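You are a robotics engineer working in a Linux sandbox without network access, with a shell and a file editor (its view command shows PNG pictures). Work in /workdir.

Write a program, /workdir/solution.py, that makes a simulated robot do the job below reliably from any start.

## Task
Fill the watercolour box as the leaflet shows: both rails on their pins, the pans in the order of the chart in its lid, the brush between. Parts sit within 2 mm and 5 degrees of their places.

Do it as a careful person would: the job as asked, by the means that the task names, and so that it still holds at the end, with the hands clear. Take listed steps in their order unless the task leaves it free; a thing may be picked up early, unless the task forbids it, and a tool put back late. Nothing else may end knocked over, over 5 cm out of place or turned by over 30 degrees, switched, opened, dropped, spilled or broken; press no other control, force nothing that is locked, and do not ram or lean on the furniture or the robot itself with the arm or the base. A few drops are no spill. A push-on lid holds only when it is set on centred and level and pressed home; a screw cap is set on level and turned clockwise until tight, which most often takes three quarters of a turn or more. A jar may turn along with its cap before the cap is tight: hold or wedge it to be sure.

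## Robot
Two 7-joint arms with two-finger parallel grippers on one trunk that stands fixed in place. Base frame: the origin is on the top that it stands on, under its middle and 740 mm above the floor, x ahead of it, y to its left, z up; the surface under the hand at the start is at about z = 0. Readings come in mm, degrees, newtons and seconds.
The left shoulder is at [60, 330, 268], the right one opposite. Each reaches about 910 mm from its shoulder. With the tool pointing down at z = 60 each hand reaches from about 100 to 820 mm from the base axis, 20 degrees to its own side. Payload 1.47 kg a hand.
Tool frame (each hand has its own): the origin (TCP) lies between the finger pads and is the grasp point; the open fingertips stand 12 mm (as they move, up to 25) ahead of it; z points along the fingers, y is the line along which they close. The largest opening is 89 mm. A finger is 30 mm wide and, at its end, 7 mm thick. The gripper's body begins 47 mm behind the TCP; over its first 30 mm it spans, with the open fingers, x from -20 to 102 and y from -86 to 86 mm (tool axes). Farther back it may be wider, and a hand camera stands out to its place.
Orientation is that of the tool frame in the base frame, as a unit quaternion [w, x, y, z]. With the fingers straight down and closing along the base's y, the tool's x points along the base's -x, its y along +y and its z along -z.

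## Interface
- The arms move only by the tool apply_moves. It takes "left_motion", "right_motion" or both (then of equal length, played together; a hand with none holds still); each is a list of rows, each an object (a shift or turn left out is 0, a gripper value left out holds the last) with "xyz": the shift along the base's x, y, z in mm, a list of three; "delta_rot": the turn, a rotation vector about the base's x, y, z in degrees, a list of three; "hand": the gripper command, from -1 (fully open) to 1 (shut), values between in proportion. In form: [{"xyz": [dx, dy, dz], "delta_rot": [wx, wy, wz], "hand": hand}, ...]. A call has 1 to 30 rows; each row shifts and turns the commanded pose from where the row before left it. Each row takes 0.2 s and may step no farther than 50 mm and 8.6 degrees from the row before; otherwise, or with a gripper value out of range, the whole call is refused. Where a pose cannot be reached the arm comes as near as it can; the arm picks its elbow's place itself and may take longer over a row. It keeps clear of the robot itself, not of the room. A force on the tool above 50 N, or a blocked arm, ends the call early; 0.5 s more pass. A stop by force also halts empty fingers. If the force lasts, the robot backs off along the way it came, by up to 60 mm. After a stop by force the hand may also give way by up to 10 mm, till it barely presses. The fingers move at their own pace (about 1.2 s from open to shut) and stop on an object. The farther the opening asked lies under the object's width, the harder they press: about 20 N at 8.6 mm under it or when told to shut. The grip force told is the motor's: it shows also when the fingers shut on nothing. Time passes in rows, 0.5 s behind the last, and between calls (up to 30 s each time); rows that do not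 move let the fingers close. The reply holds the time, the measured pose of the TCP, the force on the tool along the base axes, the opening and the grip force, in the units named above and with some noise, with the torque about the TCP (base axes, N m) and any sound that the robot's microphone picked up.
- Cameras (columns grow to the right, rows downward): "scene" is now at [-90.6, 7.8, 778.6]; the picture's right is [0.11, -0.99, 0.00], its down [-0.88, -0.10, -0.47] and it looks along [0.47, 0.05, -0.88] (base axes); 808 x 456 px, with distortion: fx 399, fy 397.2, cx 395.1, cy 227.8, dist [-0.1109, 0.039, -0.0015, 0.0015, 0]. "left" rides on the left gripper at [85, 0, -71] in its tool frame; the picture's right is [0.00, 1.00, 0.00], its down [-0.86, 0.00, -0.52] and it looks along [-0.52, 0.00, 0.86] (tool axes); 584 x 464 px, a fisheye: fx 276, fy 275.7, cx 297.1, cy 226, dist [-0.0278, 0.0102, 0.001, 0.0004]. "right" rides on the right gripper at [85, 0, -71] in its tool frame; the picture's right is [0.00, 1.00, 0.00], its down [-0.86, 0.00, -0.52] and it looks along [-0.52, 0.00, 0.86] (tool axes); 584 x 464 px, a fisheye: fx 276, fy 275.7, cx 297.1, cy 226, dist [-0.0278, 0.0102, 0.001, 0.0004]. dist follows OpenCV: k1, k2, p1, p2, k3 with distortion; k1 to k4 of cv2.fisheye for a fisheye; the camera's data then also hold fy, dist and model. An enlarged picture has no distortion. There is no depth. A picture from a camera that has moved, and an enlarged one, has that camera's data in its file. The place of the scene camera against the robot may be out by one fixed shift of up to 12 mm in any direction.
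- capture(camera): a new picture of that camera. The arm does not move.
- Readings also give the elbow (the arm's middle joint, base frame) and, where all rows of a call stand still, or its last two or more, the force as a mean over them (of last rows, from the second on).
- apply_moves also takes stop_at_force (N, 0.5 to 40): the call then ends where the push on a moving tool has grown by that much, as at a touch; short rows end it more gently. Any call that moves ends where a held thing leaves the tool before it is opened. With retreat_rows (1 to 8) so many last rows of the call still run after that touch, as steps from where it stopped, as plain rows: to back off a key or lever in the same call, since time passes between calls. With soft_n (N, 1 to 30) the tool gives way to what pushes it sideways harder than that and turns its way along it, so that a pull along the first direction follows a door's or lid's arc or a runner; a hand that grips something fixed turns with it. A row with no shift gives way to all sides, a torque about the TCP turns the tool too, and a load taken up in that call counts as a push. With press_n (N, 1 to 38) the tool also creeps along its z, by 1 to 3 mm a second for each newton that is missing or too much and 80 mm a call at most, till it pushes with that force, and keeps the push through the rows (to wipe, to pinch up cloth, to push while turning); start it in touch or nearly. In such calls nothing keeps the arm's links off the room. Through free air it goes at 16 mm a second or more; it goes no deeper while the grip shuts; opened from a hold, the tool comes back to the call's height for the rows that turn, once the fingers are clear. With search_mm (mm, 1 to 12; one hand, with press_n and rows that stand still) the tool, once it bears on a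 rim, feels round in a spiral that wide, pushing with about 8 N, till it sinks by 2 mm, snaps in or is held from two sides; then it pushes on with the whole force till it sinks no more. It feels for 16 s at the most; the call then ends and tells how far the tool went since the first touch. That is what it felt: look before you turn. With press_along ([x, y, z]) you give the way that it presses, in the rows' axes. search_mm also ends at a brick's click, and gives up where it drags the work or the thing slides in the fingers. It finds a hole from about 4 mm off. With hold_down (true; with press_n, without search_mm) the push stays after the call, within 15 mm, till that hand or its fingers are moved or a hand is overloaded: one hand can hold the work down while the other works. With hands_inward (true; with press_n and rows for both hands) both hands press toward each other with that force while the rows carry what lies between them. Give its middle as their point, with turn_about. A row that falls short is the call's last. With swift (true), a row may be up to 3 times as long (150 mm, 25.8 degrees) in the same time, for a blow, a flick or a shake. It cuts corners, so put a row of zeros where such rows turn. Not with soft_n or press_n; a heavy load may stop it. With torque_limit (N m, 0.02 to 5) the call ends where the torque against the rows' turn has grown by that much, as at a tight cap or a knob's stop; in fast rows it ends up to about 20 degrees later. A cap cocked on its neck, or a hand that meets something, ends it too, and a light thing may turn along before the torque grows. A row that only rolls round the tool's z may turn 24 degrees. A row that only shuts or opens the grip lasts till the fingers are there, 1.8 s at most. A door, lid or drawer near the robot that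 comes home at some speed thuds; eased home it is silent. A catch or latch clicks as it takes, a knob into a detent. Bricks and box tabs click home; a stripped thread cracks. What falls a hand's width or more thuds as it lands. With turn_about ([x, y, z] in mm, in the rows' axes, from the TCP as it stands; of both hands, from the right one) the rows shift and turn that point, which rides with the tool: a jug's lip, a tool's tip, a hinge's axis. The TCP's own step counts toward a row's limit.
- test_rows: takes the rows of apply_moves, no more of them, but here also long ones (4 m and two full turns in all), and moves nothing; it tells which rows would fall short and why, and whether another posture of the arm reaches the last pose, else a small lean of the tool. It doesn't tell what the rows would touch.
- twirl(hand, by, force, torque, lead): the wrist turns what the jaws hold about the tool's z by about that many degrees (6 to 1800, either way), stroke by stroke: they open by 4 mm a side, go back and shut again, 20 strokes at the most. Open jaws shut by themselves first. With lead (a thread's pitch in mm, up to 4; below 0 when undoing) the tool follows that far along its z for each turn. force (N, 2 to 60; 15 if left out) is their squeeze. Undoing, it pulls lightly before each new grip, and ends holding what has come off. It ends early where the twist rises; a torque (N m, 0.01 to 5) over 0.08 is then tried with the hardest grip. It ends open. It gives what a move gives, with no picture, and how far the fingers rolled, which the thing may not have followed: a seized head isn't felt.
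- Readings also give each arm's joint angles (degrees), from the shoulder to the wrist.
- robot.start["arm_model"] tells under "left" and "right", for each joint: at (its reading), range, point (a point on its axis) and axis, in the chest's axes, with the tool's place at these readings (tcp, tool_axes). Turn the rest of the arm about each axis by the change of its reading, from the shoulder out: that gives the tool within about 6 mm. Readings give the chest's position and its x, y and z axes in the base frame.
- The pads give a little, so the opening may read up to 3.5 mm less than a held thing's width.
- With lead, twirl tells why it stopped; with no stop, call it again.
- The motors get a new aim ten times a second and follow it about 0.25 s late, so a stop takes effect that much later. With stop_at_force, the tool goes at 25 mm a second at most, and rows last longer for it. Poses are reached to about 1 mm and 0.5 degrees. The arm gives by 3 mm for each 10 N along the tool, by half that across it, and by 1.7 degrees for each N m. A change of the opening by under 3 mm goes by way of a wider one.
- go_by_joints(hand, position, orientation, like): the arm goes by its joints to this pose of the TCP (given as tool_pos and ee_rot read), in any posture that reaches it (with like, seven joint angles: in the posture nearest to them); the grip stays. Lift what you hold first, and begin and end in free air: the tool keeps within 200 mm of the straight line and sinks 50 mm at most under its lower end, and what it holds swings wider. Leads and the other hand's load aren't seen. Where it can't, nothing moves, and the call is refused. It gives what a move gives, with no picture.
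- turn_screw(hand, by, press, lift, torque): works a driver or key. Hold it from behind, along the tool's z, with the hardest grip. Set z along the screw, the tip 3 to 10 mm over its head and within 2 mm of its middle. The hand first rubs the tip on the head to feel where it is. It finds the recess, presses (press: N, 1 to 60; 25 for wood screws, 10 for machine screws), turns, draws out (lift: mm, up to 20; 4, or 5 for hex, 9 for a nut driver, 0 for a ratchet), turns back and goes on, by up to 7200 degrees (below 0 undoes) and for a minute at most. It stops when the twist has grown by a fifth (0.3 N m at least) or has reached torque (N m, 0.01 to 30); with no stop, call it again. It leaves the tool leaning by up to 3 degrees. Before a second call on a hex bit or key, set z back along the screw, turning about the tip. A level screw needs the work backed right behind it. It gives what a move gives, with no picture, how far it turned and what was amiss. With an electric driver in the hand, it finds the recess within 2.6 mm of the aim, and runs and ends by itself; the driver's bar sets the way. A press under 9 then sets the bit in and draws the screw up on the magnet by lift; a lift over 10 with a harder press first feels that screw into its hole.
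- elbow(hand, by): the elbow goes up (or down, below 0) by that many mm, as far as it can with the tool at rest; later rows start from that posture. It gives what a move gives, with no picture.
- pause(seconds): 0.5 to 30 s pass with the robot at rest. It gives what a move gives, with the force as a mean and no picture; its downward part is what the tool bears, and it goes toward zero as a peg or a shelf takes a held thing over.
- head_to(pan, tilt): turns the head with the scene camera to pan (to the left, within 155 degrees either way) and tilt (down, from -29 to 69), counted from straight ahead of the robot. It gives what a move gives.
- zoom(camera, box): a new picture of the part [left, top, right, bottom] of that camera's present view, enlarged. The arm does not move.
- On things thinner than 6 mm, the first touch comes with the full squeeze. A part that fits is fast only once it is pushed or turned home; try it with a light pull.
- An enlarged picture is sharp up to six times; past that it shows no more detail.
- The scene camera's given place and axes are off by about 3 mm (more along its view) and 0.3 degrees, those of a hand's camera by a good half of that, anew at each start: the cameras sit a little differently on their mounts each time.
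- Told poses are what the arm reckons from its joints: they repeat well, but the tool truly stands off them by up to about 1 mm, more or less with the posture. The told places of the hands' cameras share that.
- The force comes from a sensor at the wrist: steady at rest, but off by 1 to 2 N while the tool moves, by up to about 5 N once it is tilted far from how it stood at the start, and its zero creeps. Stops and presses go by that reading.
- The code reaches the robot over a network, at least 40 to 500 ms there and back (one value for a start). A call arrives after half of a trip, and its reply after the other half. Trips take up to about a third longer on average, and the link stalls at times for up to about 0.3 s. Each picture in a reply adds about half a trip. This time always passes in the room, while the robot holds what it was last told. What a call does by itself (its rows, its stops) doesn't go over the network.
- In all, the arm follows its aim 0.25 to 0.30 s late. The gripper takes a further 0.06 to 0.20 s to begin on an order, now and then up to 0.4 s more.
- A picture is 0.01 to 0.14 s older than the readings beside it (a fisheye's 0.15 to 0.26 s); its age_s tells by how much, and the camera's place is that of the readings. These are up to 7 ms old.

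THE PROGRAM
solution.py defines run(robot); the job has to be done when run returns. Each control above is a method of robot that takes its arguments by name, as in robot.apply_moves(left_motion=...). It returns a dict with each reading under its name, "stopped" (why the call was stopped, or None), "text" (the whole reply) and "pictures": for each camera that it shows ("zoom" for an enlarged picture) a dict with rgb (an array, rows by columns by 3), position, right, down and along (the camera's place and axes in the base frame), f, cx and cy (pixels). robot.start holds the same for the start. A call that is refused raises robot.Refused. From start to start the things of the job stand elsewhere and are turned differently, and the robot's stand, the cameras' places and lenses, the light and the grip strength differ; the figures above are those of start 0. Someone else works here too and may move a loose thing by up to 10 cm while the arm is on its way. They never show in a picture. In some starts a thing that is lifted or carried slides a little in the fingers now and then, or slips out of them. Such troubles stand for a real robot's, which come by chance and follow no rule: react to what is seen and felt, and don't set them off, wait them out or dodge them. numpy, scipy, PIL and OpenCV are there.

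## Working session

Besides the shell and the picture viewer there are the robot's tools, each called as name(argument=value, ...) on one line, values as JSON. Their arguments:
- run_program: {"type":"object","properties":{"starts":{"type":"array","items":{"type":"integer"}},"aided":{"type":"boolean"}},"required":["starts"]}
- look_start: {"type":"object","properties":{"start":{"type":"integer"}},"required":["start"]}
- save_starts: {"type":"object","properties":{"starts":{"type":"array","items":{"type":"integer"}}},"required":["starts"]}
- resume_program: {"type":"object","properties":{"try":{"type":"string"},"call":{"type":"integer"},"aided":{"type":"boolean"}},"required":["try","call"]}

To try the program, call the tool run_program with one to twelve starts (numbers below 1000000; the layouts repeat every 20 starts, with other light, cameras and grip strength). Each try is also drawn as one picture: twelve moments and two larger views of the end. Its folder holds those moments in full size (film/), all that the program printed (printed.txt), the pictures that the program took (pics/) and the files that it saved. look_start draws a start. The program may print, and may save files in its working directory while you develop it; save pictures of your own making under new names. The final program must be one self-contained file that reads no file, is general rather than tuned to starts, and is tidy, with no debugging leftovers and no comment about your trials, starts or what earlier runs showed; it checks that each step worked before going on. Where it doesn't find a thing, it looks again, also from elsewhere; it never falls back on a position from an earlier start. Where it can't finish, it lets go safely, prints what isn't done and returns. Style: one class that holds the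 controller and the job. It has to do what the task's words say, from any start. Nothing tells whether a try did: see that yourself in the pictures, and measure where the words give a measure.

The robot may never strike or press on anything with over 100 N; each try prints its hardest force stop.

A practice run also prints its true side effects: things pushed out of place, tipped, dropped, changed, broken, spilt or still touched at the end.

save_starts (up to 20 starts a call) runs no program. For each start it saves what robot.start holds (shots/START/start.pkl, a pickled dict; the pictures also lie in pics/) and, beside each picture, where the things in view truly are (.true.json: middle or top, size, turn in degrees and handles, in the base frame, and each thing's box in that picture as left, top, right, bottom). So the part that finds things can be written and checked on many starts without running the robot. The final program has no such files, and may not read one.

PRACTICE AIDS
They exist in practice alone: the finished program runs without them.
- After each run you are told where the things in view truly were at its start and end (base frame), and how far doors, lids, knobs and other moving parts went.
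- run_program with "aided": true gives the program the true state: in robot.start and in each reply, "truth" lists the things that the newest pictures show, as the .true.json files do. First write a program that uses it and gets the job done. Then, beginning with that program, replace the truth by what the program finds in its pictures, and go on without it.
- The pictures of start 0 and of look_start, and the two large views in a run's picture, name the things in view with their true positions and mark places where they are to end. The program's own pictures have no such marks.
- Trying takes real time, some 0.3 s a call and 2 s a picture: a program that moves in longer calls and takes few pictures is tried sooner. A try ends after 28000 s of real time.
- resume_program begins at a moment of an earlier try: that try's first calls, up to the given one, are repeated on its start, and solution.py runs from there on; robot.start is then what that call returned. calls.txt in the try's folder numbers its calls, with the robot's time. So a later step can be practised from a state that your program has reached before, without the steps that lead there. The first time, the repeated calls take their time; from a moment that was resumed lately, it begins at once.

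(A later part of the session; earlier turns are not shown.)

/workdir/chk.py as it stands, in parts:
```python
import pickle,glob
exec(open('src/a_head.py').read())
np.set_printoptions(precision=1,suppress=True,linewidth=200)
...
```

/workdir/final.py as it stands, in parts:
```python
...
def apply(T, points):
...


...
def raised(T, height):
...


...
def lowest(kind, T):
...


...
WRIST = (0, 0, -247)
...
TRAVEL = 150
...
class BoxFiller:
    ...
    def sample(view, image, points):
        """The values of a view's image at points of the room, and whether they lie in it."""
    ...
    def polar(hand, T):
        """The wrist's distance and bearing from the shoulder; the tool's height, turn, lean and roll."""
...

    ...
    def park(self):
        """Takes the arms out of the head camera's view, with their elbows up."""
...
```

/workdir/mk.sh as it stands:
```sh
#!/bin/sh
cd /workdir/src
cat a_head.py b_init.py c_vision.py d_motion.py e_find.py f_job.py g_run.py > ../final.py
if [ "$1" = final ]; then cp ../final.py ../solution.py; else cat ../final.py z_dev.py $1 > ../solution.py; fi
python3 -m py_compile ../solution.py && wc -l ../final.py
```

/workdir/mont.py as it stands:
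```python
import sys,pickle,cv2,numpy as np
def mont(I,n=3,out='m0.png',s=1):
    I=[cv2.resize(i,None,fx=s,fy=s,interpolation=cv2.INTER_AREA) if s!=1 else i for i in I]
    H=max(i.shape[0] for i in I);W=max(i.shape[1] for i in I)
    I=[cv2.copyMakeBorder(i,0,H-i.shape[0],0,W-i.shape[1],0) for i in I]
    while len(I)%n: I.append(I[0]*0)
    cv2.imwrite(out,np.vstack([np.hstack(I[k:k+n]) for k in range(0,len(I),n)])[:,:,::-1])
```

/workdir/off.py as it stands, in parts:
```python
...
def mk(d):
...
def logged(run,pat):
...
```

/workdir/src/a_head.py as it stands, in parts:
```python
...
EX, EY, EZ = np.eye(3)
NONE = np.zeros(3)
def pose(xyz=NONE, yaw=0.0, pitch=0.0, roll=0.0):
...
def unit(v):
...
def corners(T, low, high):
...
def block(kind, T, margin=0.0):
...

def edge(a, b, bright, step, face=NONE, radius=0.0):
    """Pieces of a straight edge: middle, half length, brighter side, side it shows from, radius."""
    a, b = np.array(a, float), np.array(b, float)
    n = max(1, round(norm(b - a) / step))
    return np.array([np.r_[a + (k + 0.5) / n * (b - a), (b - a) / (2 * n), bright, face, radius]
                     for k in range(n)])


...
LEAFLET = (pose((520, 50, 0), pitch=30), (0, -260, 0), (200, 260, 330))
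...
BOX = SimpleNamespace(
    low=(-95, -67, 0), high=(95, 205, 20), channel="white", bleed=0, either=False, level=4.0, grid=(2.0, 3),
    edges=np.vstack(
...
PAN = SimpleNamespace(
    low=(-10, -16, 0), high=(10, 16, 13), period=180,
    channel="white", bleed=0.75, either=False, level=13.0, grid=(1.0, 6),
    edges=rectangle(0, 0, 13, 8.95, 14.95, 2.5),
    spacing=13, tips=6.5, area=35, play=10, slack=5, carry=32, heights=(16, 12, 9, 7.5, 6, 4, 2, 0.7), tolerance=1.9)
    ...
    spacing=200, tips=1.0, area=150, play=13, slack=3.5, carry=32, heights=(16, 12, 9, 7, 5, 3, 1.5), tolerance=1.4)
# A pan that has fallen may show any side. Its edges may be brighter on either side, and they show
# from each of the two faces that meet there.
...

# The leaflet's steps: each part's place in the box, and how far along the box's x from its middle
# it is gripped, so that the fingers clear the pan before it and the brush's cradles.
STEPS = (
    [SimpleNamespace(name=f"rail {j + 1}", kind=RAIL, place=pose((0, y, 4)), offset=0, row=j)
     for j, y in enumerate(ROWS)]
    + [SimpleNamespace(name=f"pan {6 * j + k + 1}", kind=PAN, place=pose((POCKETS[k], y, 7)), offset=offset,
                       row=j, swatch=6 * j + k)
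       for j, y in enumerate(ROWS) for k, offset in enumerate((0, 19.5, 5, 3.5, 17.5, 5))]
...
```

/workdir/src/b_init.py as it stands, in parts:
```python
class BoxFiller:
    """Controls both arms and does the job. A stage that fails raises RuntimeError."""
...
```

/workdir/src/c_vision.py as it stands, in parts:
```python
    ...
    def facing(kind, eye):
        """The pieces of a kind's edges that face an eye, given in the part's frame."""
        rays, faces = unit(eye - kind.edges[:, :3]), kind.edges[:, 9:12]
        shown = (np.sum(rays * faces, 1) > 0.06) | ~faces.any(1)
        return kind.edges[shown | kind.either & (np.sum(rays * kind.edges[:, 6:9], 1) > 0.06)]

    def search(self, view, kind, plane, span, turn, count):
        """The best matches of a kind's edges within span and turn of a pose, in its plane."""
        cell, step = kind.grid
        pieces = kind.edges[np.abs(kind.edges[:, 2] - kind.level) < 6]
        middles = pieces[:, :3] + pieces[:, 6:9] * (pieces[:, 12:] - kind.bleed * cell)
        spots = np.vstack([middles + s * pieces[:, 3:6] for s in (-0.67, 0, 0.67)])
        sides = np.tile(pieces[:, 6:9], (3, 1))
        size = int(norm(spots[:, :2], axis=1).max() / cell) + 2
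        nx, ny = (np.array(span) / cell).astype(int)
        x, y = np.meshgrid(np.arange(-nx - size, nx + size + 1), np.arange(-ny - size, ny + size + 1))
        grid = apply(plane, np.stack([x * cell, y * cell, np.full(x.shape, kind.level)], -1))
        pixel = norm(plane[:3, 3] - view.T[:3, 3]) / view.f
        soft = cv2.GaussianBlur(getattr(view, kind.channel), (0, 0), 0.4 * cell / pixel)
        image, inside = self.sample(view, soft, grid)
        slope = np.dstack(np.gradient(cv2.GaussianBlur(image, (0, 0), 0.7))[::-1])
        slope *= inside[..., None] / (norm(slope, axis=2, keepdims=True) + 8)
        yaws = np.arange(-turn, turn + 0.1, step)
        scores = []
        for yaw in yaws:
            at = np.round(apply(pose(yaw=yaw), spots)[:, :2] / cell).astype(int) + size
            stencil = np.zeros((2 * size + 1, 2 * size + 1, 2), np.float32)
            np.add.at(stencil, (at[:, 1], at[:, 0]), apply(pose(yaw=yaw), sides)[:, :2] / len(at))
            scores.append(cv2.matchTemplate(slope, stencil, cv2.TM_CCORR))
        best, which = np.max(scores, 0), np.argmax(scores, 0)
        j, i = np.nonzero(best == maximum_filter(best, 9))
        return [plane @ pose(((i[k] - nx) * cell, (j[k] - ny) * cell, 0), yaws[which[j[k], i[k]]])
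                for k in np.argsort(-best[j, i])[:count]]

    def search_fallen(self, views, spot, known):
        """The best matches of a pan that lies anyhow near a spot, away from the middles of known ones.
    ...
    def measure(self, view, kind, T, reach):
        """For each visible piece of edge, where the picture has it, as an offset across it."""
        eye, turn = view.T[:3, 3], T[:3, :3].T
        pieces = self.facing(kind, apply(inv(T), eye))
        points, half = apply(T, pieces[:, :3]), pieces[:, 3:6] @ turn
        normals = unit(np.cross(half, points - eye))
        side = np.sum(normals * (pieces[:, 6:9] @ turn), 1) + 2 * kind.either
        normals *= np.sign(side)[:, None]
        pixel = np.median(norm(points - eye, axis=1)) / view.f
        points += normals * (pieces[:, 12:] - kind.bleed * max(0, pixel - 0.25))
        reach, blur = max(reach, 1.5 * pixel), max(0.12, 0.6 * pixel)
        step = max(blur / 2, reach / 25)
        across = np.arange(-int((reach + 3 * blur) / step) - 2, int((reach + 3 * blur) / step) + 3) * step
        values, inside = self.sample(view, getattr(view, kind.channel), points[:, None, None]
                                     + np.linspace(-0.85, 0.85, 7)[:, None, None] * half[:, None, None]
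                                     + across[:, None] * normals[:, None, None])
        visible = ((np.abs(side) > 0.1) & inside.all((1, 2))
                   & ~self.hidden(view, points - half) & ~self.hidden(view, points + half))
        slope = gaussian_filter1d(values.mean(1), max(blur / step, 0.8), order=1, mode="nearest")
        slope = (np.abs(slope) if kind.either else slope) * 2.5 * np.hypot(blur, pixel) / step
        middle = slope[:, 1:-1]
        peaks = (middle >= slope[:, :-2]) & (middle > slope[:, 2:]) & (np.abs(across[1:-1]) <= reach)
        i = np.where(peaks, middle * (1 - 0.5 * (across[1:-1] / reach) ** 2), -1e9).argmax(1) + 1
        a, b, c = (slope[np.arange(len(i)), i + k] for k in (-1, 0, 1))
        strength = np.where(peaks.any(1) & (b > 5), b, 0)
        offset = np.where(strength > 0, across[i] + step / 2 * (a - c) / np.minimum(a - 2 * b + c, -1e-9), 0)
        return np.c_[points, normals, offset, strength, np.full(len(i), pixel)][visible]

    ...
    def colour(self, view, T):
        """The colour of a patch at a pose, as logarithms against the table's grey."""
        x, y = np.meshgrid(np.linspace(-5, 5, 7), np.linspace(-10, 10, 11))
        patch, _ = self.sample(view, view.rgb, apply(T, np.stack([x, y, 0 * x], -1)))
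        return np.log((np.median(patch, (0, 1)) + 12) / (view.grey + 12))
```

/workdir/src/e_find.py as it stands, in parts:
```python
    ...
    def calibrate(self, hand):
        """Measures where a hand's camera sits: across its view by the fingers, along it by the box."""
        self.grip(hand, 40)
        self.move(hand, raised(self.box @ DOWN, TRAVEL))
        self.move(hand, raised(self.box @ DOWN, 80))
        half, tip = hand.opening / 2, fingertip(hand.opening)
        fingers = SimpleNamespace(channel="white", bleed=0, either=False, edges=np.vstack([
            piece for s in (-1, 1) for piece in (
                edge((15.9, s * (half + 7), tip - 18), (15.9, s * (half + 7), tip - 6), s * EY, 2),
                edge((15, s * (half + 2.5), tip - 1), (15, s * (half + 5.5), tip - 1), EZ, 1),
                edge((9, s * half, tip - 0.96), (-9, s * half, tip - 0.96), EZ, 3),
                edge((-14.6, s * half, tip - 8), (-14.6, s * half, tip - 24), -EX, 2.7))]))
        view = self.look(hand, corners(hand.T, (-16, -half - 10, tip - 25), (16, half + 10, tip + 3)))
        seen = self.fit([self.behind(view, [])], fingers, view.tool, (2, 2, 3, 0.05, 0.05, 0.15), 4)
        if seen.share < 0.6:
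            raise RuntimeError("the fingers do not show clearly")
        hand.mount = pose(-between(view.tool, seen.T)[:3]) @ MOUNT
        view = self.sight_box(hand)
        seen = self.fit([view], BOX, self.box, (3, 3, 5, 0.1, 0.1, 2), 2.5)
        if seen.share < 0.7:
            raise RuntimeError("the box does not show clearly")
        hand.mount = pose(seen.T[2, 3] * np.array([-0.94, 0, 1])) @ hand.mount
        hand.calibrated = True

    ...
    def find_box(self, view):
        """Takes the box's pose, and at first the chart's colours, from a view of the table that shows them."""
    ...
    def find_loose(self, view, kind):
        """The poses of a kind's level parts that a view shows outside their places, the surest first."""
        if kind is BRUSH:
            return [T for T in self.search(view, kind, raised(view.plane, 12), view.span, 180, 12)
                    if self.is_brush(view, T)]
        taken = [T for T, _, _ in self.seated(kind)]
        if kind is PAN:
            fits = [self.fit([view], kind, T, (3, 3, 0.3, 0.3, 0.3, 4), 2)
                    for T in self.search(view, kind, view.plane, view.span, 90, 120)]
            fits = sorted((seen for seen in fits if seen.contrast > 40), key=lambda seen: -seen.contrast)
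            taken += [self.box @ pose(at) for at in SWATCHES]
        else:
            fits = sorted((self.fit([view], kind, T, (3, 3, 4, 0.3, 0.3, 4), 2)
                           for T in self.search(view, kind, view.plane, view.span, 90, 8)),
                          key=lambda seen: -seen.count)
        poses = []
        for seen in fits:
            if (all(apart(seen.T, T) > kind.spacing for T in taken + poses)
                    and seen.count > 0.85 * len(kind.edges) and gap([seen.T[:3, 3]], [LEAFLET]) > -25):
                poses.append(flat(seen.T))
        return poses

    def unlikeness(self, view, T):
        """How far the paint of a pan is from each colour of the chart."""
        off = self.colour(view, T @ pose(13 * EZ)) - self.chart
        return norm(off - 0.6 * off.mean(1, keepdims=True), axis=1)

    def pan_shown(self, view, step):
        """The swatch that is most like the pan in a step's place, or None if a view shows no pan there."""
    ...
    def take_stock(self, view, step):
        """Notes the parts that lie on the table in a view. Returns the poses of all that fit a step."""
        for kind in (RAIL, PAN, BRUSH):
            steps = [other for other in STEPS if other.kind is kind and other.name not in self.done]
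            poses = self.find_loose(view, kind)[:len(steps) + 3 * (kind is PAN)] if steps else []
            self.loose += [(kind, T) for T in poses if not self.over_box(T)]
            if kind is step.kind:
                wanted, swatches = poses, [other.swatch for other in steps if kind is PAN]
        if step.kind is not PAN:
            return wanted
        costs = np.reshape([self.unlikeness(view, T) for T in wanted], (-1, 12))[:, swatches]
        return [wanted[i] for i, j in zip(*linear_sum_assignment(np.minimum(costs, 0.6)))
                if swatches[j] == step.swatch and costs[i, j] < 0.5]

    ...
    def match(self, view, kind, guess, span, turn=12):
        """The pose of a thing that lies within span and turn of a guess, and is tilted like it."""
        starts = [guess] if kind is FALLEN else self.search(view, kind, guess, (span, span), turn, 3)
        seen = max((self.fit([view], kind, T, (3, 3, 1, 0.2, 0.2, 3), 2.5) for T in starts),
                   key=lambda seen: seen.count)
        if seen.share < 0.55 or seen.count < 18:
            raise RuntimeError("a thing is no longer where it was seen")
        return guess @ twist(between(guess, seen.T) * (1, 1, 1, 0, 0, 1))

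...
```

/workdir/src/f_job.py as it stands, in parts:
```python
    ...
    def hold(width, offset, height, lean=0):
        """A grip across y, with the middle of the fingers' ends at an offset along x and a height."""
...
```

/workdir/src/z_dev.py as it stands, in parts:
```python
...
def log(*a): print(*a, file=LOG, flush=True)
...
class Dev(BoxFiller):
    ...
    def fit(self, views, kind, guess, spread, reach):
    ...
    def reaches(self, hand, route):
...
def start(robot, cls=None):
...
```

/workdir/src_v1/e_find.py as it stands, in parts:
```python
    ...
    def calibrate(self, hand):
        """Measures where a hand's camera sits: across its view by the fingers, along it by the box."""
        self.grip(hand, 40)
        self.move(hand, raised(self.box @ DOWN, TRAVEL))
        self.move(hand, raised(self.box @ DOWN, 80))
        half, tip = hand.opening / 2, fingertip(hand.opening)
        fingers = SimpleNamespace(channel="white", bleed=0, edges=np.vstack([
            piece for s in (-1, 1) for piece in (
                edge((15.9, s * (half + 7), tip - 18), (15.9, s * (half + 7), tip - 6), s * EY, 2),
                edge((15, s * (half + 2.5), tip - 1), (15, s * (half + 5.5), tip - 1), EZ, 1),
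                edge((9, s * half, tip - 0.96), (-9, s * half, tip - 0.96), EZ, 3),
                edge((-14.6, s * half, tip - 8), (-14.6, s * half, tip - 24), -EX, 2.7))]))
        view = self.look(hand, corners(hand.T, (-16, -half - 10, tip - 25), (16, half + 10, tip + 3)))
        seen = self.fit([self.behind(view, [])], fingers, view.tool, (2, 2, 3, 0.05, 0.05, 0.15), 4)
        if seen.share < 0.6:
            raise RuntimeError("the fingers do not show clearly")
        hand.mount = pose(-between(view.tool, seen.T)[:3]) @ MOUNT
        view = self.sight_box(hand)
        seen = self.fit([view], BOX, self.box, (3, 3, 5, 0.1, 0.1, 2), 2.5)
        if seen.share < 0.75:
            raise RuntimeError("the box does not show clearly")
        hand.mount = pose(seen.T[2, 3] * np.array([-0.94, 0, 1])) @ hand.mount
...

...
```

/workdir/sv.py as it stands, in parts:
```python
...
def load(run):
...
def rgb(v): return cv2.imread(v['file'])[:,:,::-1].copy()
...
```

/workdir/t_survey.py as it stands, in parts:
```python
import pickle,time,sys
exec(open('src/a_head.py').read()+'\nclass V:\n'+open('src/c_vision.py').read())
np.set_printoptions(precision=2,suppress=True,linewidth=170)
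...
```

```bash
cd /workdir; python3 - <<'E'
import re
p='src/a_head.py'; t=open(p).read()
t=t.replace('''def edge(a, b, bright, step, face=NONE, radius=0.0):
    """Pieces of a straight edge: middle, half length, brighter side, side it shows from, radius."""
    a, b = np.array(a, float), np.array(b, float)
    n = max(1, round(norm(b - a) / step))
    return np.array([np.r_[a + (k + 0.5) / n * (b - a), (b - a) / (2 * n), bright, face, radius]
                     for k in range(n)])
''','''def edge(a, b, bright, step, face=NONE, radius=0.0, either=False):
    """Pieces of a straight edge: middle, half length, brighter side, side it shows from, radius.

    With either, bright and face are the two faces that meet there, and either may be brighter.
    """
    a, b = np.array(a, float), np.array(b, float)
    n = max(1, round(norm(b - a) / step))
    return np.array([np.r_[a + (k + 0.5) / n * (b - a), (b - a) / (2 * n), bright, face, radius, either]
                     for k in range(n)])
''')
t=t.replace(' either=False, level',' level')
a=t.index('# A pan that has fallen may show'); b=t.index('# The leaflet\'s steps')
t=t[:a]+'''# A pan that has fallen may show any side: its rim, its walls, or the bevel round its underside.
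FALLEN = SimpleNamespace(**{**vars(PAN), "bleed": 0, "carry": 42, "edges": np.vstack(
    [edge((half - inset) * out + z * EZ - (span - inset) * along,
          (half - inset) * out + z * EZ + (span - inset) * along, one, 3.5, other, either=inset != 1.05)
     for s in (-1, 1) for out, along, half, span in ((s * EX, EY, 10, 15), (s * EY, EX, 16, 9))
     for bevel in [unit(2.1 * out - 1.3 * EZ)]
     for inset, z, one, other in ((1.05, 13, out, EZ), (0, 13, EZ, out), (0, 2.1, out, bevel), (1.3, 0, bevel, -EZ))]
    + [edge((10 * a, 16 * b, 2.6), (10 * a, 16 * b, 12.5), a * EX, 3.5, b * EY, either=True)
       for a in (-1, 1) for b in (-1, 1)])})

'''+t[b:]
open(p,'w').write(t)
p='src/c_vision.py'; t=open(p).read()
t=t.replace("return kind.edges[shown | kind.either & (np.sum(rays * kind.edges[:, 6:9], 1) > 0.06)]","return kind.edges[shown | (kind.edges[:, 13] * np.sum(rays * kind.edges[:, 6:9], 1) > 0.06)]")
t=t.replace("pieces[:, 12:]","pieces[:, 12:13]").replace("+ 2 * kind.either","+ 2 * pieces[:, 13]")
t=t.replace("slope = (np.abs(slope) if kind.either else slope) *","slope = np.where(pieces[:, 13:], np.abs(slope), slope) *")
t=t.replace('''as logarithms against the table's grey."""''','''against the table's grey."""''').replace("return np.log((np.median(patch, (0, 1)) + 12) / (view.grey + 12))","return np.median(patch, (0, 1)) / view.grey")
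open(p,'w').write(t)
p='src/e_find.py'; t=open(p).read()
t=t.replace('bleed=0, either=False, edges','bleed=0, edges').replace("off - 0.6 * off.mean","off - 0.5 * off.mean").replace("np.minimum(costs, 0.6)","np.minimum(costs, 0.5)").replace("costs[i, j] < 0.5]","costs[i, j] < 0.4]").replace("[LEAFLET]) > -25","[LEAFLET]) > -3")
t=t.replace("starts = [guess] if kind is FALLEN else self.search(view, kind, guess, (span, span), turn, 3)","starts = [guess] + ([] if kind is FALLEN else self.search(view, kind, guess, (span, span), turn, 3))")
open(p,'w').write(t)
E
./mk.sh; cat > ts.py <<'E'
"""test set for examine: guesses cached"""
from off import *
import os
from multiprocessing import Pool
def cases():
    R=pickle.load(open('tum3.pkl','rb'))
    for run in ('023','024','025'):
        D=pickle.load(open(glob.glob(f'runs/{run}*')[0]+'/spots.pkl','rb'))
        for spot,n in D['spots']:
            yield dict(run=run,n=n,spot=pose((*spot[:2],0)),extra=[block(PAN,D['box']@st.place) for st in STEPS[2:4]],true=R[(run,n[0])],known=[])
    for run,n,spot,true in (('026_start10',26,(348.5,-151.5),pose((352.2,-153.3,0),78.4)),('026_start3',89,(368,-118.5),pose((370.5,-138,0),-69)),('026_start6',20,(147.5,0),pose((150,0,0),-6)),('026_start6',36,(147.5,0),pose((150,0,0),-6)),('026_start3',64,(149.7,19.8),pose((150.3,19.5,0),-83)),('026_start1',23,(356,340.5),pose((356,344,0),-82)),('026_start6',23,(398,-99),pose((379,-98,0),152))):
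        yield dict(run=run,n=[n,n+1,n+2],spot=pose((*spot,0)),extra=[],true=true,known=[])
    seen=[]
    for r in ('026_start3','026_start7','026_start6','026_start1'):
        for l in open(f'runs/{r}/log.txt'):
            m=re.search(r'examine \[([^\]]*)\] views \[(\d+).*None \[\(([\d.]+)',l)
            if m and .4<float(m.group(3))<.63:
                a=np.array([float(x) for x in m.group(1).split()][:2]); n=int(m.group(2))
                if all(norm(a-b)>3 for b in seen): seen.append(a); yield dict(run=r,n=[n,n+1,n+2],spot=pose((*a,0)),extra=[],true=None,known=[])
def views(c):
    V=load(c['run']); vs=[mk(V[i]) for i in c['n']]
    for v in vs: v.blocks=v.blocks+c['extra']
    return vs
def prep(c):
    vs=views(c); known=[corners(*b).mean(0) for b in vs[0].blocks if np.allclose(b[2],PAN.high)]
    c['guesses']=s.search_fallen(vs,c['spot'],known); return c
if __name__=='__main__':
    with Pool(os.cpu_count()) as p: C=p.map(prep,list(cases()))
    pickle.dump(C,open('ts.pkl','wb')); print(len(C),os.cpu_count())
E
export OMP_NUM_THREADS=1; time python3 ts.py
```

```text
1084 ../final.py
44 2
real	4m1.500s
user	7m16.103s
sys	0m0.522s
```

```bash
cd /workdir; cat > ts2.py <<'E'
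from ts import *
C=pickle.load(open('ts.pkl','rb'))
def relax(vs,f,sp=.4):
    out=[]
    for v in vs:
        g=s.fit([v],FALLEN,f.T,(sp,sp,sp,.01,.01,.01),1)
        out.append(SimpleNamespace(**{**vars(v),'T':pose((f.T-g.T)[:3,3])@v.T}))
    return s.fit(out,FALLEN,f.T,(3,3,3,8,8,8),1)
def desc(f,c):
    e='' if c['true'] is None else '%4.1f %3.0f'%(norm(apply(f.T,6.5*EZ)-apply(c['true'],6.5*EZ)),np.degrees(np.arccos(min(1,f.T[:3,2]@c['true'][:3,2]))))
    return f'{f.share:.2f} {f.count:3d} {e}'
def one(c):
    vs=views(c); known=[corners(*b).mean(0) for b in vs[0].blocks if np.allclose(b[2],PAN.high)]
    ok=lambda f: lowest(FALLEN,f.T)>-2 and all(norm(apply(f.T,6.5*EZ)-k)>6 for k in known)
    F=sorted(filter(ok,[s.fit(vs,FALLEN,T,(3,3,3,8,8,8),2.5) for T in c['guesses']]),key=lambda f:-f.count*f.share)
    if not F: return f"{c['run']} {c['n'][0]} none"
    G=sorted([relax(vs,f) for f in F[:10]],key=lambda f:-f.count*f.share)
    rival=next((g for g in G if g.T[:3,2]@G[0].T[:3,2]<.9),None)
    return f"{c['run']:12s} {c['n'][0]:3d} {'neg' if c['true'] is None else 'pos'} | {desc(F[0],c)} | {desc(G[0],c)} | rival {desc(rival,c) if rival else ''}"
if __name__=='__main__':
    with Pool(2) as p:
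        for l in p.map(one,C): print(l)
E
export OMP_NUM_THREADS=1; time python3 ts2.py
```

```text
023            3 pos | 0.90 159  0.0   0 | 0.91 160  0.0   0 | rival 
023            6 pos | 0.88 154  0.0   0 | 0.89 156  0.1   1 | rival 
023            9 pos | 0.89 134  0.0   0 | 0.96 144  0.1   0 | rival 0.66  92  0.5 179
023           12 pos | 0.77 130  0.0   0 | 0.88 148  0.0   0 | rival 
023           15 pos | 0.72 166  0.3   1 | 0.96 221  0.3   2 | rival 
023           18 pos | 0.79 142  0.0   0 | 0.86 154  0.0   0 | rival 
023           21 pos | 0.92 155 24.7  90 | 0.94 152 24.7  90 | rival 
023           24 pos | 0.98 206  0.0   0 | 0.99 208  0.0   0 | rival 
024            3 pos | 0.84 218  0.0   0 | 0.92 239  0.1   0 | rival 
024            6 pos | 0.88 182  0.2   0 | 0.96 200  0.2   0 | rival 
024            9 pos | 0.76 126  0.0   0 | 0.83 138  0.0   0 | rival 
024           12 pos | 0.85 176  0.0   0 | 0.98 203  0.0   0 | rival 
024           15 pos | 0.90 180  0.0   0 | 0.97 194  0.0   0 | rival 
024           18 pos | 0.82 180  0.0   0 | 0.94 205  0.4   3 | rival 
024           21 pos | 0.84 149  0.0   0 | 0.87 154  0.0   0 | rival 0.52 102  1.5 174
024           24 pos | 0.83 181  0.0   0 | 0.89 194  0.0   0 | rival 
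025            3 pos | 0.85 175  0.0   0 | 0.91 188  0.0   0 | rival 
025            6 pos | 0.90 188  0.0   0 | 1.00 208  0.0   0 | rival 0.69 130  0.2 178
025            9 pos | 0.75 132  0.0   0 | 0.76 133  0.0   0 | rival 
025           12 pos | 0.85 156  0.0   0 | 0.87 160  0.0   0 | rival 
025           15 pos | 0.79 153  0.0   0 | 0.81 158  0.0   0 | rival 
025           18 pos | 0.88 190  0.0   0 | 0.86 184  0.1   1 | rival 0.59 103 26.2  83
025           21 pos | 0.74 133  0.0   0 | 0.74 134  0.0   0 | rival 
025           24 pos | 0.99 205  0.0   0 | 1.00 207  0.0   0 | rival 
025           27 pos | 0.89 213  0.0   0 | 0.86 206  0.0   0 | rival 
026_start10   26 pos | 0.80 153  0.5   0 | 1.00 188  0.5   0 | rival 
026_start3    89 pos | 0.84 188  0.8   1 | 0.98 225  0.8   0 | rival 
026_start6    20 pos | 0.97 202  0.9   0 | 0.97 195  0.9   0 | rival 
026_start6    36 pos | 0.74 153  0.8   3 | 0.98 196  0.7   0 | rival 
026_start3    64 pos | 0.73 152  0.8   2 | 0.91 190  0.7   1 | rival 
026_start1    23 pos | 0.99 199  0.6   1 | 0.97 195  0.6   0 | rival 
026_start6    23 pos | 0.95 211  0.6   2 | 1.00 222  0.5   0 | rival 
026_start3    86 neg | 0.61 104  | 0.62 106  | rival 0.47 101 
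026_start3    92 neg | 0.42  77  | 0.45  82  | rival 0.36  75 
026_start3    99 neg | 0.55  97  | 0.54 117  | rival 0.54  95 
026_start3   115 neg | 0.40  72  | 0.43  76  | rival 0.37  67 
026_start3   125 neg | 0.86 179  | 0.96 199  | rival 
026_start3   141 neg | 0.45  80  | 0.42  94  | rival 0.30  75 
026_start7    78 neg | 0.57  97  | 0.55  98  | rival 0.45 103 
026_start7    81 neg | 0.53  79  | 0.62 106  | rival 0.51 104 
026_start7    87 neg | 0.45  87  | 0.50  99  | rival 0.35  74 
026_start6    94 neg | 0.37  65  | 0.38  70  | rival 0.33  59 
026_start6   149 neg | 0.75 167  | 0.74 166  | rival 
026_start1    20 neg | 0.46  91  | 0.45  89  | rival 
real	1m18.093s
user	2m22.714s
sys	0m0.398s
```

```bash
cd /workdir; cat > src/x_reach.py <<'E'


def run(robot):
    import re
    d = start(robot); d.park()
    for at, yaw in (((126, 268), -55), ((118, 247), -129), ((147, 272), -66), ((99, 218), -124), ((126, 268), 2), ((126, 268), -88), ((126, 268), 47)):
        part = pose((*at, 0), yaw); log('pan', at, yaw)
        for hand in d.hands:
            for turn in (0, 90, 180, 270):
                width = 32 if turn % 180 == 0 else 20; out = []
                for lean in (-32, -20, 0, 20, 32, 45, 60):
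                    T = part @ pose(yaw=turn) @ d.hold(width, 0, 2 + 15.5 * abs(np.sin(np.radians(lean))), lean)
                    above = T @ pose(-55 * EZ); route = [raised(above, TRAVEL - above[2, 3]), above, T]
                    p = np.array([d.polar(hand, X) for X in route])
                    if p[:, 0].min() < 150 or p[:, 0].max() > 740 or np.abs(p[:, 3]).max() > 170: continue
                    if hand.name == 'right' and norm(apply(T, WRIST)[:2] - (60, 330)) < 110: continue
                    ok = BoxFiller.reaches(d, hand, route); t = d.robot.last['text']
                    m = re.search(r'row (\d+): ([^;]*); short by ([\d.]+)', t)
                    cam = norm(apply(T, (102, 0, -61))[:2] - (60, 330))
                    out.append(f"{lean}:w{norm(apply(T, WRIST)[:2] - (60, 330)):.0f}c{cam:.0f}:" + ('OK' if ok else f"{m.group(1)}{m.group(2).split()[-1]}{float(m.group(3)):.0f}" if m else t[:60]))
                log('  ', hand.name, turn, ' '.join(out))
E
./mk.sh x_reach.py
```

```text
1084 ../final.py
```

resume_program(try="026_start7", call=10)

```text
start 7: the program ran to its end; ended at 80 s after 203 calls; force stops 0; side effects: none; picture: runs/027_start7/film.png
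truly, at the start (base frame, mm): watercolour box middle [275.0, 69.0, 10.0], turned -96.0 degrees; pan rail middle [435.0, 263.0, 4.0], turned -90.0 degrees; pan rail middle [473.0, -165.0, 4.0], turned -100.0 degrees; yellow paint pan middle [276.0, 278.0, 7.0], turned -77.0 degrees; orange paint pan middle [388.0, -135.0, 7.0], turned -100.0 degrees; red paint pan middle [286.0, -208.0, 7.0], turned -85.0 degrees; pink paint pan middle [202.0, 234.0, 7.0], turned 87.0 degrees; purple paint pan middle [339.0, 321.0, 7.0], turned -105.0 degrees; blue paint pan middle [146.0, 9.0, 7.0], turned -69.0 degrees; teal paint pan middle [269.0, -142.0, 7.0], turned -94.0 degrees; green paint pan middle [365.0, 240.0, 7.0], turned -97.0 degrees; beige paint pan middle [285.0, 230.0, 7.0], turned -128.0 degrees; brown paint pan middle [271.0, -77.0, 7.0], turned -97.0 degrees; grey paint pan middle [126.0, 268.0, 7.0], turned -55.0 degrees; black paint pan middle [397.0, -196.0, 7.0], turned 124.0 degrees; travel brush middle [490.0, 288.0, 17.0], turned -89.0 degrees
truly, at the end (base frame, mm): watercolour box middle [275.0, 69.0, 10.0], turned -96.0 degrees; pan rail middle [435.0, 263.0, 4.0], turned -90.0 degrees; pan rail middle [473.0, -165.0, 4.0], turned -100.0 degrees; yellow paint pan middle [276.0, 278.0, 7.0], turned -77.0 degrees; orange paint pan middle [388.0, -135.0, 7.0], turned -100.0 degrees; red paint pan middle [286.0, -208.0, 7.0], turned -85.0 degrees; pink paint pan middle [202.0, 234.0, 7.0], turned 87.0 degrees; purple paint pan middle [339.0, 321.0, 7.0], turned -105.0 degrees; blue paint pan middle [146.0, 9.0, 7.0], turned -69.0 degrees; teal paint pan middle [269.0, -142.0, 7.0], turned -94.0 degrees; green paint pan middle [365.0, 240.0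, 7.0], turned -97.0 degrees; beige paint pan middle [285.0, 230.0, 7.0], turned -128.0 degrees; brown paint pan middle [271.0, -77.0, 7.0], turned -97.0 degrees; grey paint pan middle [126.0, 268.0, 7.0], turned -55.0 degrees; black paint pan middle [397.0, -196.0, 7.0], turned 124.0 degrees; travel brush middle [490.0, 288.0, 17.0], turned -89.0 degrees
truly, parts that move: watercolour box lid turns from 0 (shut) to 180 (open) degrees: 180 at the start, 180 to 180 on the way, 180 at the end
```

```bash
cd /workdir; cat runs/027_start7/log.txt | cut -c1-200
```

```text
pan (126, 268) -55
   left 0 
   left 90 -32:w154c144:10body11 32:w185c91:16body8 45:w229c89:17body10 60:w269c98:22body7
   left 180 -32:w233c221:OK -20:w183c215:OK
   left 270 -32:w185c175:16body7 32:w154c107:10body29 45:w195c93:10body4 60:w235c89:9body49
   right 0 20:w183c29:10arm47 32:w233c51:10arm19 45:w282c79:OK 60:w325c114:OK
   right 90 -32:w154c144:9arm26 -20:w116c139:9arm9 20:w143c101:10arm63 32:w185c91:10stretched48
   right 180 -32:w233c221:OK -20:w183c215:10arm22
   right 270 -32:w185c175:10stretched71 -20:w143c169:10body25 20:w116c123:9arm23 32:w154c107:9arm51 45:w195c93:9arm73 60:w235c89:8arm10
pan (118, 247) -129
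   left 0 -32:w151c142:10body29 20:w155c105:22shoulder)6 32:w198c98:28body8 45:w241c99:OK 60:w281c110:9body9
   left 90 
   left 180 -32:w198c187:27body3 -20:w155c182:23body4 32:w151c119:10body38 45:w191c105:10body12 60:w229c97:10body3
   left 270 -32:w243c231:OK -20:w193c224:OK
   right 0 -32:w151c142:10stretched93 -20:w117c138:10arm47 20:w155c105:9arm26 32:w198c98:9arm38 45:w241c99:9arm45 60:w281c110:10body55
   right 90 20:w193c42:10arm56 32:w243c63:10arm26 45:w291c91:OK 60:w334c124:OK
   right 180 -32:w198c187:10arm104 -20:w155c182:10arm97 20:w117c136:10arm63 32:w151c119:10stretched58
   right 270 -32:w243c231:OK -20:w193c224:10arm19
pan (147, 272) -66
   left 0 20:w190c60:10body5 32:w239c73:OK
   left 90 20:w173c89:24body6 32:w219c90:27body5 45:w264c99:29body7 60:w305c119:OK
   left 180 -32:w239c227:OK -20:w190c221:OK 60:w157c86:9body7
   left 270 -32:w219c208:27body5 -20:w173c202:23body4 45:w163c111:10body41 60:w201c94:10body21
   right 0 20:w190c60:10arm18 32:w239c73:OK 45:w286c95:OK 60:w329c125:OK
   right 90 -32:w125c117:9arm45 20:w173c89:10arm35 32:w219c90:10stretched14
   right 180 -32:w239c227:OK -20:w190c221:OK
   right 270 -32:w219c208:10stretched19 -20:w173c202:18body5 32:w125c131:9arm41 45:w163c111:9arm73 60:w201c94:8arm20
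pan (99, 218) -124
   left 0 20:w190c95:OK 32:w235c100:OK 45:w280c112:10body34 60:w321c134:10body83
   left 90 20:w201c77:OK 32:w250c89:OK 45:w296c110:OK 60:w338c138:OK
   left 180 -32:w235c224:OK -20:w190c218:OK 45:w154c126:10body53 60:w190c106:10body40
   left 270 -32:w250c238:OK -20:w201c232:OK 60:w158c101:9body12
   right 0 -32:w120c113:10arm53 0:w119c100:9arm15 20:w190c95:9arm28 32:w235c100:10arm38 45:w280c112:10body33 60:w321c134:10body70
   right 90 0:w119c71:9arm31 20:w201c77:10arm74 32:w250c89:10arm31 45:w296c110:OK 60:w338c138:OK
   right 180 -32:w235c224:OK -20:w190c218:10arm102 0:w119c197:10arm83 32:w120c147:10arm53
   right 270 -32:w250c238:OK -20:w201c232:10arm17 0:w119c209:10arm81 45:w121c128:8arm25 60:w158c101:8arm50
pan (126, 268) 2
   left 0 20:w169c64:10body16 32:w218c68:24body8 45:w264c83:26body6 60:w306c108:28body8
   left 90 -32:w218c207:27body8 -20:w170c200:23body4 60:w183c76:10body63
   left 180 -32:w218c206:24body6 -20:w169c200:17body7 60:w183c76:10body50
   left 270 20:w170c64:10body15 32:w218c68:26body5 45:w265c83:28body3 60:w307c109:30body8
   right 0 20:w169c64:10arm59 32:w218c68:10arm16 45:w264c83:26body8 60:w306c108:28body8
   right 90 -32:w218c207:10arm17
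   right 180 -32:w218c206:22body5 -20:w169c200:10arm5 45:w144c99:8arm38 60:w183c76:8arm76
   right 270 20:w170c64:10arm47 32:w218c68:10arm19 45:w265c83:10arm16 60:w307c109:OK
pan (126, 268) -88
   left 0 20:w170c64:10body15 32:w218c68:26body6 45:w264c83:28body4 60:w306c108:OK
   left 90 20:w170c64:10body16 32:w218c68:24body8 45:w264c83:26body6 60:w307c109:28body8
   left 180 -32:w218c206:27body8 -20:w170c200:23body4 60:w183c76:10body64
   left 270 -32:w218c206:24body6 -20:w170c200:17body7 60:w184c76:10body50
   right 0 20:w170c64:10arm47 32:w218c68:10arm19 45:w264c83:10arm16 60:w306c108:OK
   right 90 20:w170c64:10arm59 32:w218c68:10arm16 45:w264c83:26body8 60:w307c109:28body8
   right 180 -32:w218c206:10arm18
   right 270 -32:w218c206:22body4 -20:w170c200:10arm5 45:w144c99:8arm39 60:w184c76:8arm76
pan (126, 268) 47
   left 0 -32:w170c160:13body6 32:w170c100:10body9 45:w212c91:10body3 60:w252c93:15body11
   left 90 -32:w235c223:OK -20:w184c216:OK
   left 180 -32:w170c160:10body13 32:w170c99:11body6 45:w213c91:17body5 60:w253c94:9body12
   left 270 
   right 0 -32:w170c160:10arm108 -20:w130c155:10arm101 20:w130c113:10arm63
   right 90 -32:w235c223:OK -20:w184c216:10arm18
   right 180 -20:w130c154:10body38 20:w130c112:9arm15 32:w170c99:9arm34 45:w213c91:9arm48 60:w253c94:9arm57
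   right 270 20:w184c24:10arm52 32:w235c50:10arm18 45:w283c80:OK 60:w326c114:OK
```

```bash
cd /workdir; cat > ch.py <<'E'
from off import *
R=pickle.load(open('tum3.pkl','rb'))
def heads(run): return [d for d in load(run) if d['T'][2,3]>600]
P=[]
for old,new in (('019_start0','023'),('019_start2','024'),('019_start8','025')):
    H=heads(old); s.chart=None
    now=mk(heads(new)[0]); s.find_box(now); now.box=s.box
    best=None
    for d in H:
        v=mk(d); s.find_box(v); v.box=s.box
        if s.pan_shown(v,STEPS[3])==1: best=v; break
    P.append((now,best,[apply(T,6.5*EZ) for k,T in R.items() if k[0]==new]))
pickle.dump(P,open('ch.pkl','wb'))
E
python3 ch.py; cat > ch2.py <<'E'
from off import *
P=pickle.load(open('ch.pkl','rb'))
def changes(view,earlier,mode,sig):
    x, y = np.meshgrid(*[np.arange(-span, span, 1.5) for span in view.span])
    grid = apply(view.plane, np.dstack([x, y, 0 * x + 16]))
    img=lambda v: v.rgb/v.grey if mode!='white' else (v.white/v.grey.mean())[...,None].repeat(3,2)
    now, inside = s.sample(view, img(view), grid); then=img(earlier)
    others=(s.sample(view, then, grid)[0], s.sample(earlier, then, apply(earlier.box @ inv(view.box), grid))[0])
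    d=lambda o: np.minimum(np.abs(now-o).max(2),.3 if mode=='clip' else 9)
    news=inside*np.min([gaussian_filter(d(o),sig) for o in others],0)
    tex=gaussian_filter(np.abs(now-gaussian_filter(now,(8,8,0))).max(2),5)
    k=(news == maximum_filter(news, 15)) & (news > 0.05)
    return grid[k],news[k],tex[k]
for mode,sig in (('white',5),('rgb',5),('clip',5),('clip',4)):
    print(mode,sig)
    for now,then,true in P:
        g,n,t=changes(now,then,mode,sig); true=np.array(true)
        D=norm(g[:,None,:2]-true[None,:,:2],axis=2)
        print('  true',' '.join(f'{D[:,j].min():.0f}({n[D[:,j].argmin()]:.2f},{t[D[:,j].argmin()]:.2f})' for j in range(len(true))))
        if mode=='clip' and sig==5: print('  other',' '.join(f'{g[i,0]:.0f},{g[i,1]:.0f}({n[i]:.2f},{t[i]:.2f})' for i in range(len(g)) if D[i].min()>22))
E
python3 ch2.py
```

```text
white 5
  true 6(0.25,0.21) 4(0.26,0.21) 5(0.54,0.43) 11(0.26,0.23) 6(0.72,0.42) 20(0.26,0.21) 14(0.15,0.16) 7(0.29,0.23)
  true 16(1.00,0.55) 20(0.53,0.24) 11(0.48,0.48) 11(0.70,0.48) 25(0.31,0.38) 16(0.64,0.29) 21(0.38,0.35) 14(0.47,0.28)
  true 10(1.01,0.33) 9(0.43,0.32) 7(0.51,0.37) 10(0.53,0.37) 10(0.56,0.40) 34(0.36,0.17) 9(0.50,0.38) 3(0.39,0.12) 6(0.77,0.47)
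rgb 5
  true 5(0.44,0.33) 3(0.46,0.34) 5(0.53,0.46) 7(0.45,0.37) 3(0.76,0.44) 18(0.31,0.32) 31(0.31,0.32) 8(0.32,0.35)
  true 14(0.83,0.46) 16(0.50,0.36) 12(0.52,0.50) 9(0.51,0.39) 13(0.47,0.46) 17(0.51,0.24) 21(0.40,0.44) 14(0.48,0.29)
  true 9(0.80,0.38) 1(0.61,0.30) 9(0.55,0.40) 10(0.57,0.40) 12(0.59,0.42) 50(0.61,0.30) 7(0.54,0.41) 4(0.40,0.13) 6(0.82,0.53)
clip 5
  true 5(0.27,0.33) 2(0.28,0.34) 5(0.27,0.45) 7(0.28,0.37) 5(0.27,0.45) 22(0.23,0.27) 20(0.23,0.27) 6(0.24,0.28)
  other 78,-330(0.06,0.07) 196,-330(0.05,0.14) 376,-174(0.26,0.01) 304,-171(0.28,0.01) 209,-144(0.28,0.01) 282,-123(0.28,0.01) 533,-123(0.28,0.10) 240,-93(0.28,0.31) 564,-75(0.28,0.29) 532,-38(0.28,0.10) 530,14(0.27,0.11) 144,22(0.28,0.02) 534,62(0.28,0.17) 557,66(0.28,0.28) 166,144(0.28,0.01) 528,152(0.26,0.12) 532,190(0.27,0.17) 580,200(0.27,0.25) 556,207(0.26,0.22) 222,228(0.27,0.01) 300,254(0.28,0.02) 372,264(0.27,0.01) 580,273(0.19,0.21) 113,326(0.14,0.17) 263,399(0.15,0.23)
  true 18(0.29,0.41) 18(0.28,0.37) 14(0.28,0.50) 12(0.28,0.37) 12(0.27,0.45) 16(0.28,0.23) 20(0.28,0.37) 13(0.24,0.29)
  other 78,-330(0.06,0.08) 280,-206(0.27,0.01) 184,-160(0.28,0.02) 306,-111(0.28,0.01) 226,-100(0.28,0.01) 122,-57(0.28,0.01) 140,63(0.28,0.33) 290,171(0.28,0.04) 233,204(0.28,0.01) 312,249(0.28,0.01) 370,312(0.28,0.01) 116,328(0.12,0.14) 100,399(0.07,0.05) 118,399(0.07,0.01) 252,399(0.17,0.26)
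  true 10(0.28,0.36) 3(0.29,0.30) 7(0.29,0.41) 11(0.28,0.40) 12(0.28,0.42) 46(0.29,0.30) 8(0.28,0.41) 3(0.27,0.13) 5(0.27,0.49)
  other 269,-208(0.27,0.01) 335,-147(0.27,0.01) 262,-118(0.28,0.01) 168,-104(0.27,0.01) 114,98(0.28,0.01) 161,156(0.15,0.01) 170,189(0.14,0.01) 242,213(0.28,0.02) 344,225(0.28,0.01) 287,240(0.29,0.33) 344,282(0.28,0.01) 106,309(0.09,0.18) 224,357(0.12,0.19) 96,374(0.09,0.06) 251,399(0.16,0.28)
clip 4
  true 5(0.29,0.33) 2(0.29,0.34) 5(0.29,0.45) 7(0.29,0.37) 5(0.29,0.45) 11(0.22,0.18) 20(0.25,0.27) 6(0.26,0.28)
  true 18(0.30,0.41) 15(0.29,0.36) 15(0.28,0.50) 11(0.29,0.38) 13(0.28,0.46) 17(0.29,0.23) 23(0.29,0.36) 13(0.26,0.29)
  true 11(0.29,0.34) 3(0.29,0.30) 7(0.30,0.41) 10(0.29,0.40) 10(0.29,0.43) 49(0.29,0.30) 9(0.29,0.41) 3(0.28,0.13) 5(0.28,0.49)
```

```bash
cd /workdir; ls runs/019_start0 | head -20; cat runs/019_start0/printed.txt | head; python3 - <<'E'
from off import *
from mont import mont
for run in sorted(glob.glob('runs/018*')+glob.glob('runs/019*')+glob.glob('runs/026*')+glob.glob('runs/017*')):
    run=run.split('/')[1]
    try: H=[d for d in load(run) if d['T'][2,3]>600]
    except Exception: continue
    I=[rgb(d)[:45,200:600].astype(float) for d in H]
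    ch=[(H[k]['call'],round(np.abs(I[k]-I[k-1]).mean())) for k in range(1,len(I)) if I[k].shape==I[k-1].shape and np.abs(I[k]-I[k-1]).mean()>6]
    print(run,len(H),ch)
H=[d for d in load('019_start0') if d['T'][2,3]>600]
mont([rgb(H[0]),rgb(H[-1])],2,'m0.png',.9)
E
```

```text
calls.txt
film
film.png
log.txt
pics
printed.txt
solution.py
stages.txt
views.pkl
dropped (97, 45, 0) 179
dropped (-100, -30, 0) 199
dropped (101, -10, 20) 219
dropped (50, -71, 10) 239
dropped (-30, -76, 0) 259
dropped (88, -40, 15) 279
dropped (-22, 20, 20) 299
dropped (30, -3, 30) 319
a thing is no longer where it was seen
dropped (40, 75, 0) 354
017_start1 22 [(22, 9)]
017_start2 21 [(23, 10)]
017_start3 17 [(23, 16)]
017_start5 22 [(23, 10)]
018_start1 17 []
018_start10 21 []
018_start3 18 [(46, 7)]
018_start5 3 []
018_start6 8 [(35, 7)]
018_start7 11 [(45, 6)]
018_start8 17 []
018_start9 16 []
019_start0 7 [(355, 68)]
019_start2 6 [(46, 7), (366, 73)]
019_start8 6 [(347, 76)]
026_start1 20 []
026_start10 22 []
026_start3 27 []
026_start5 22 []
026_start6 16 []
026_start7 26 []
```

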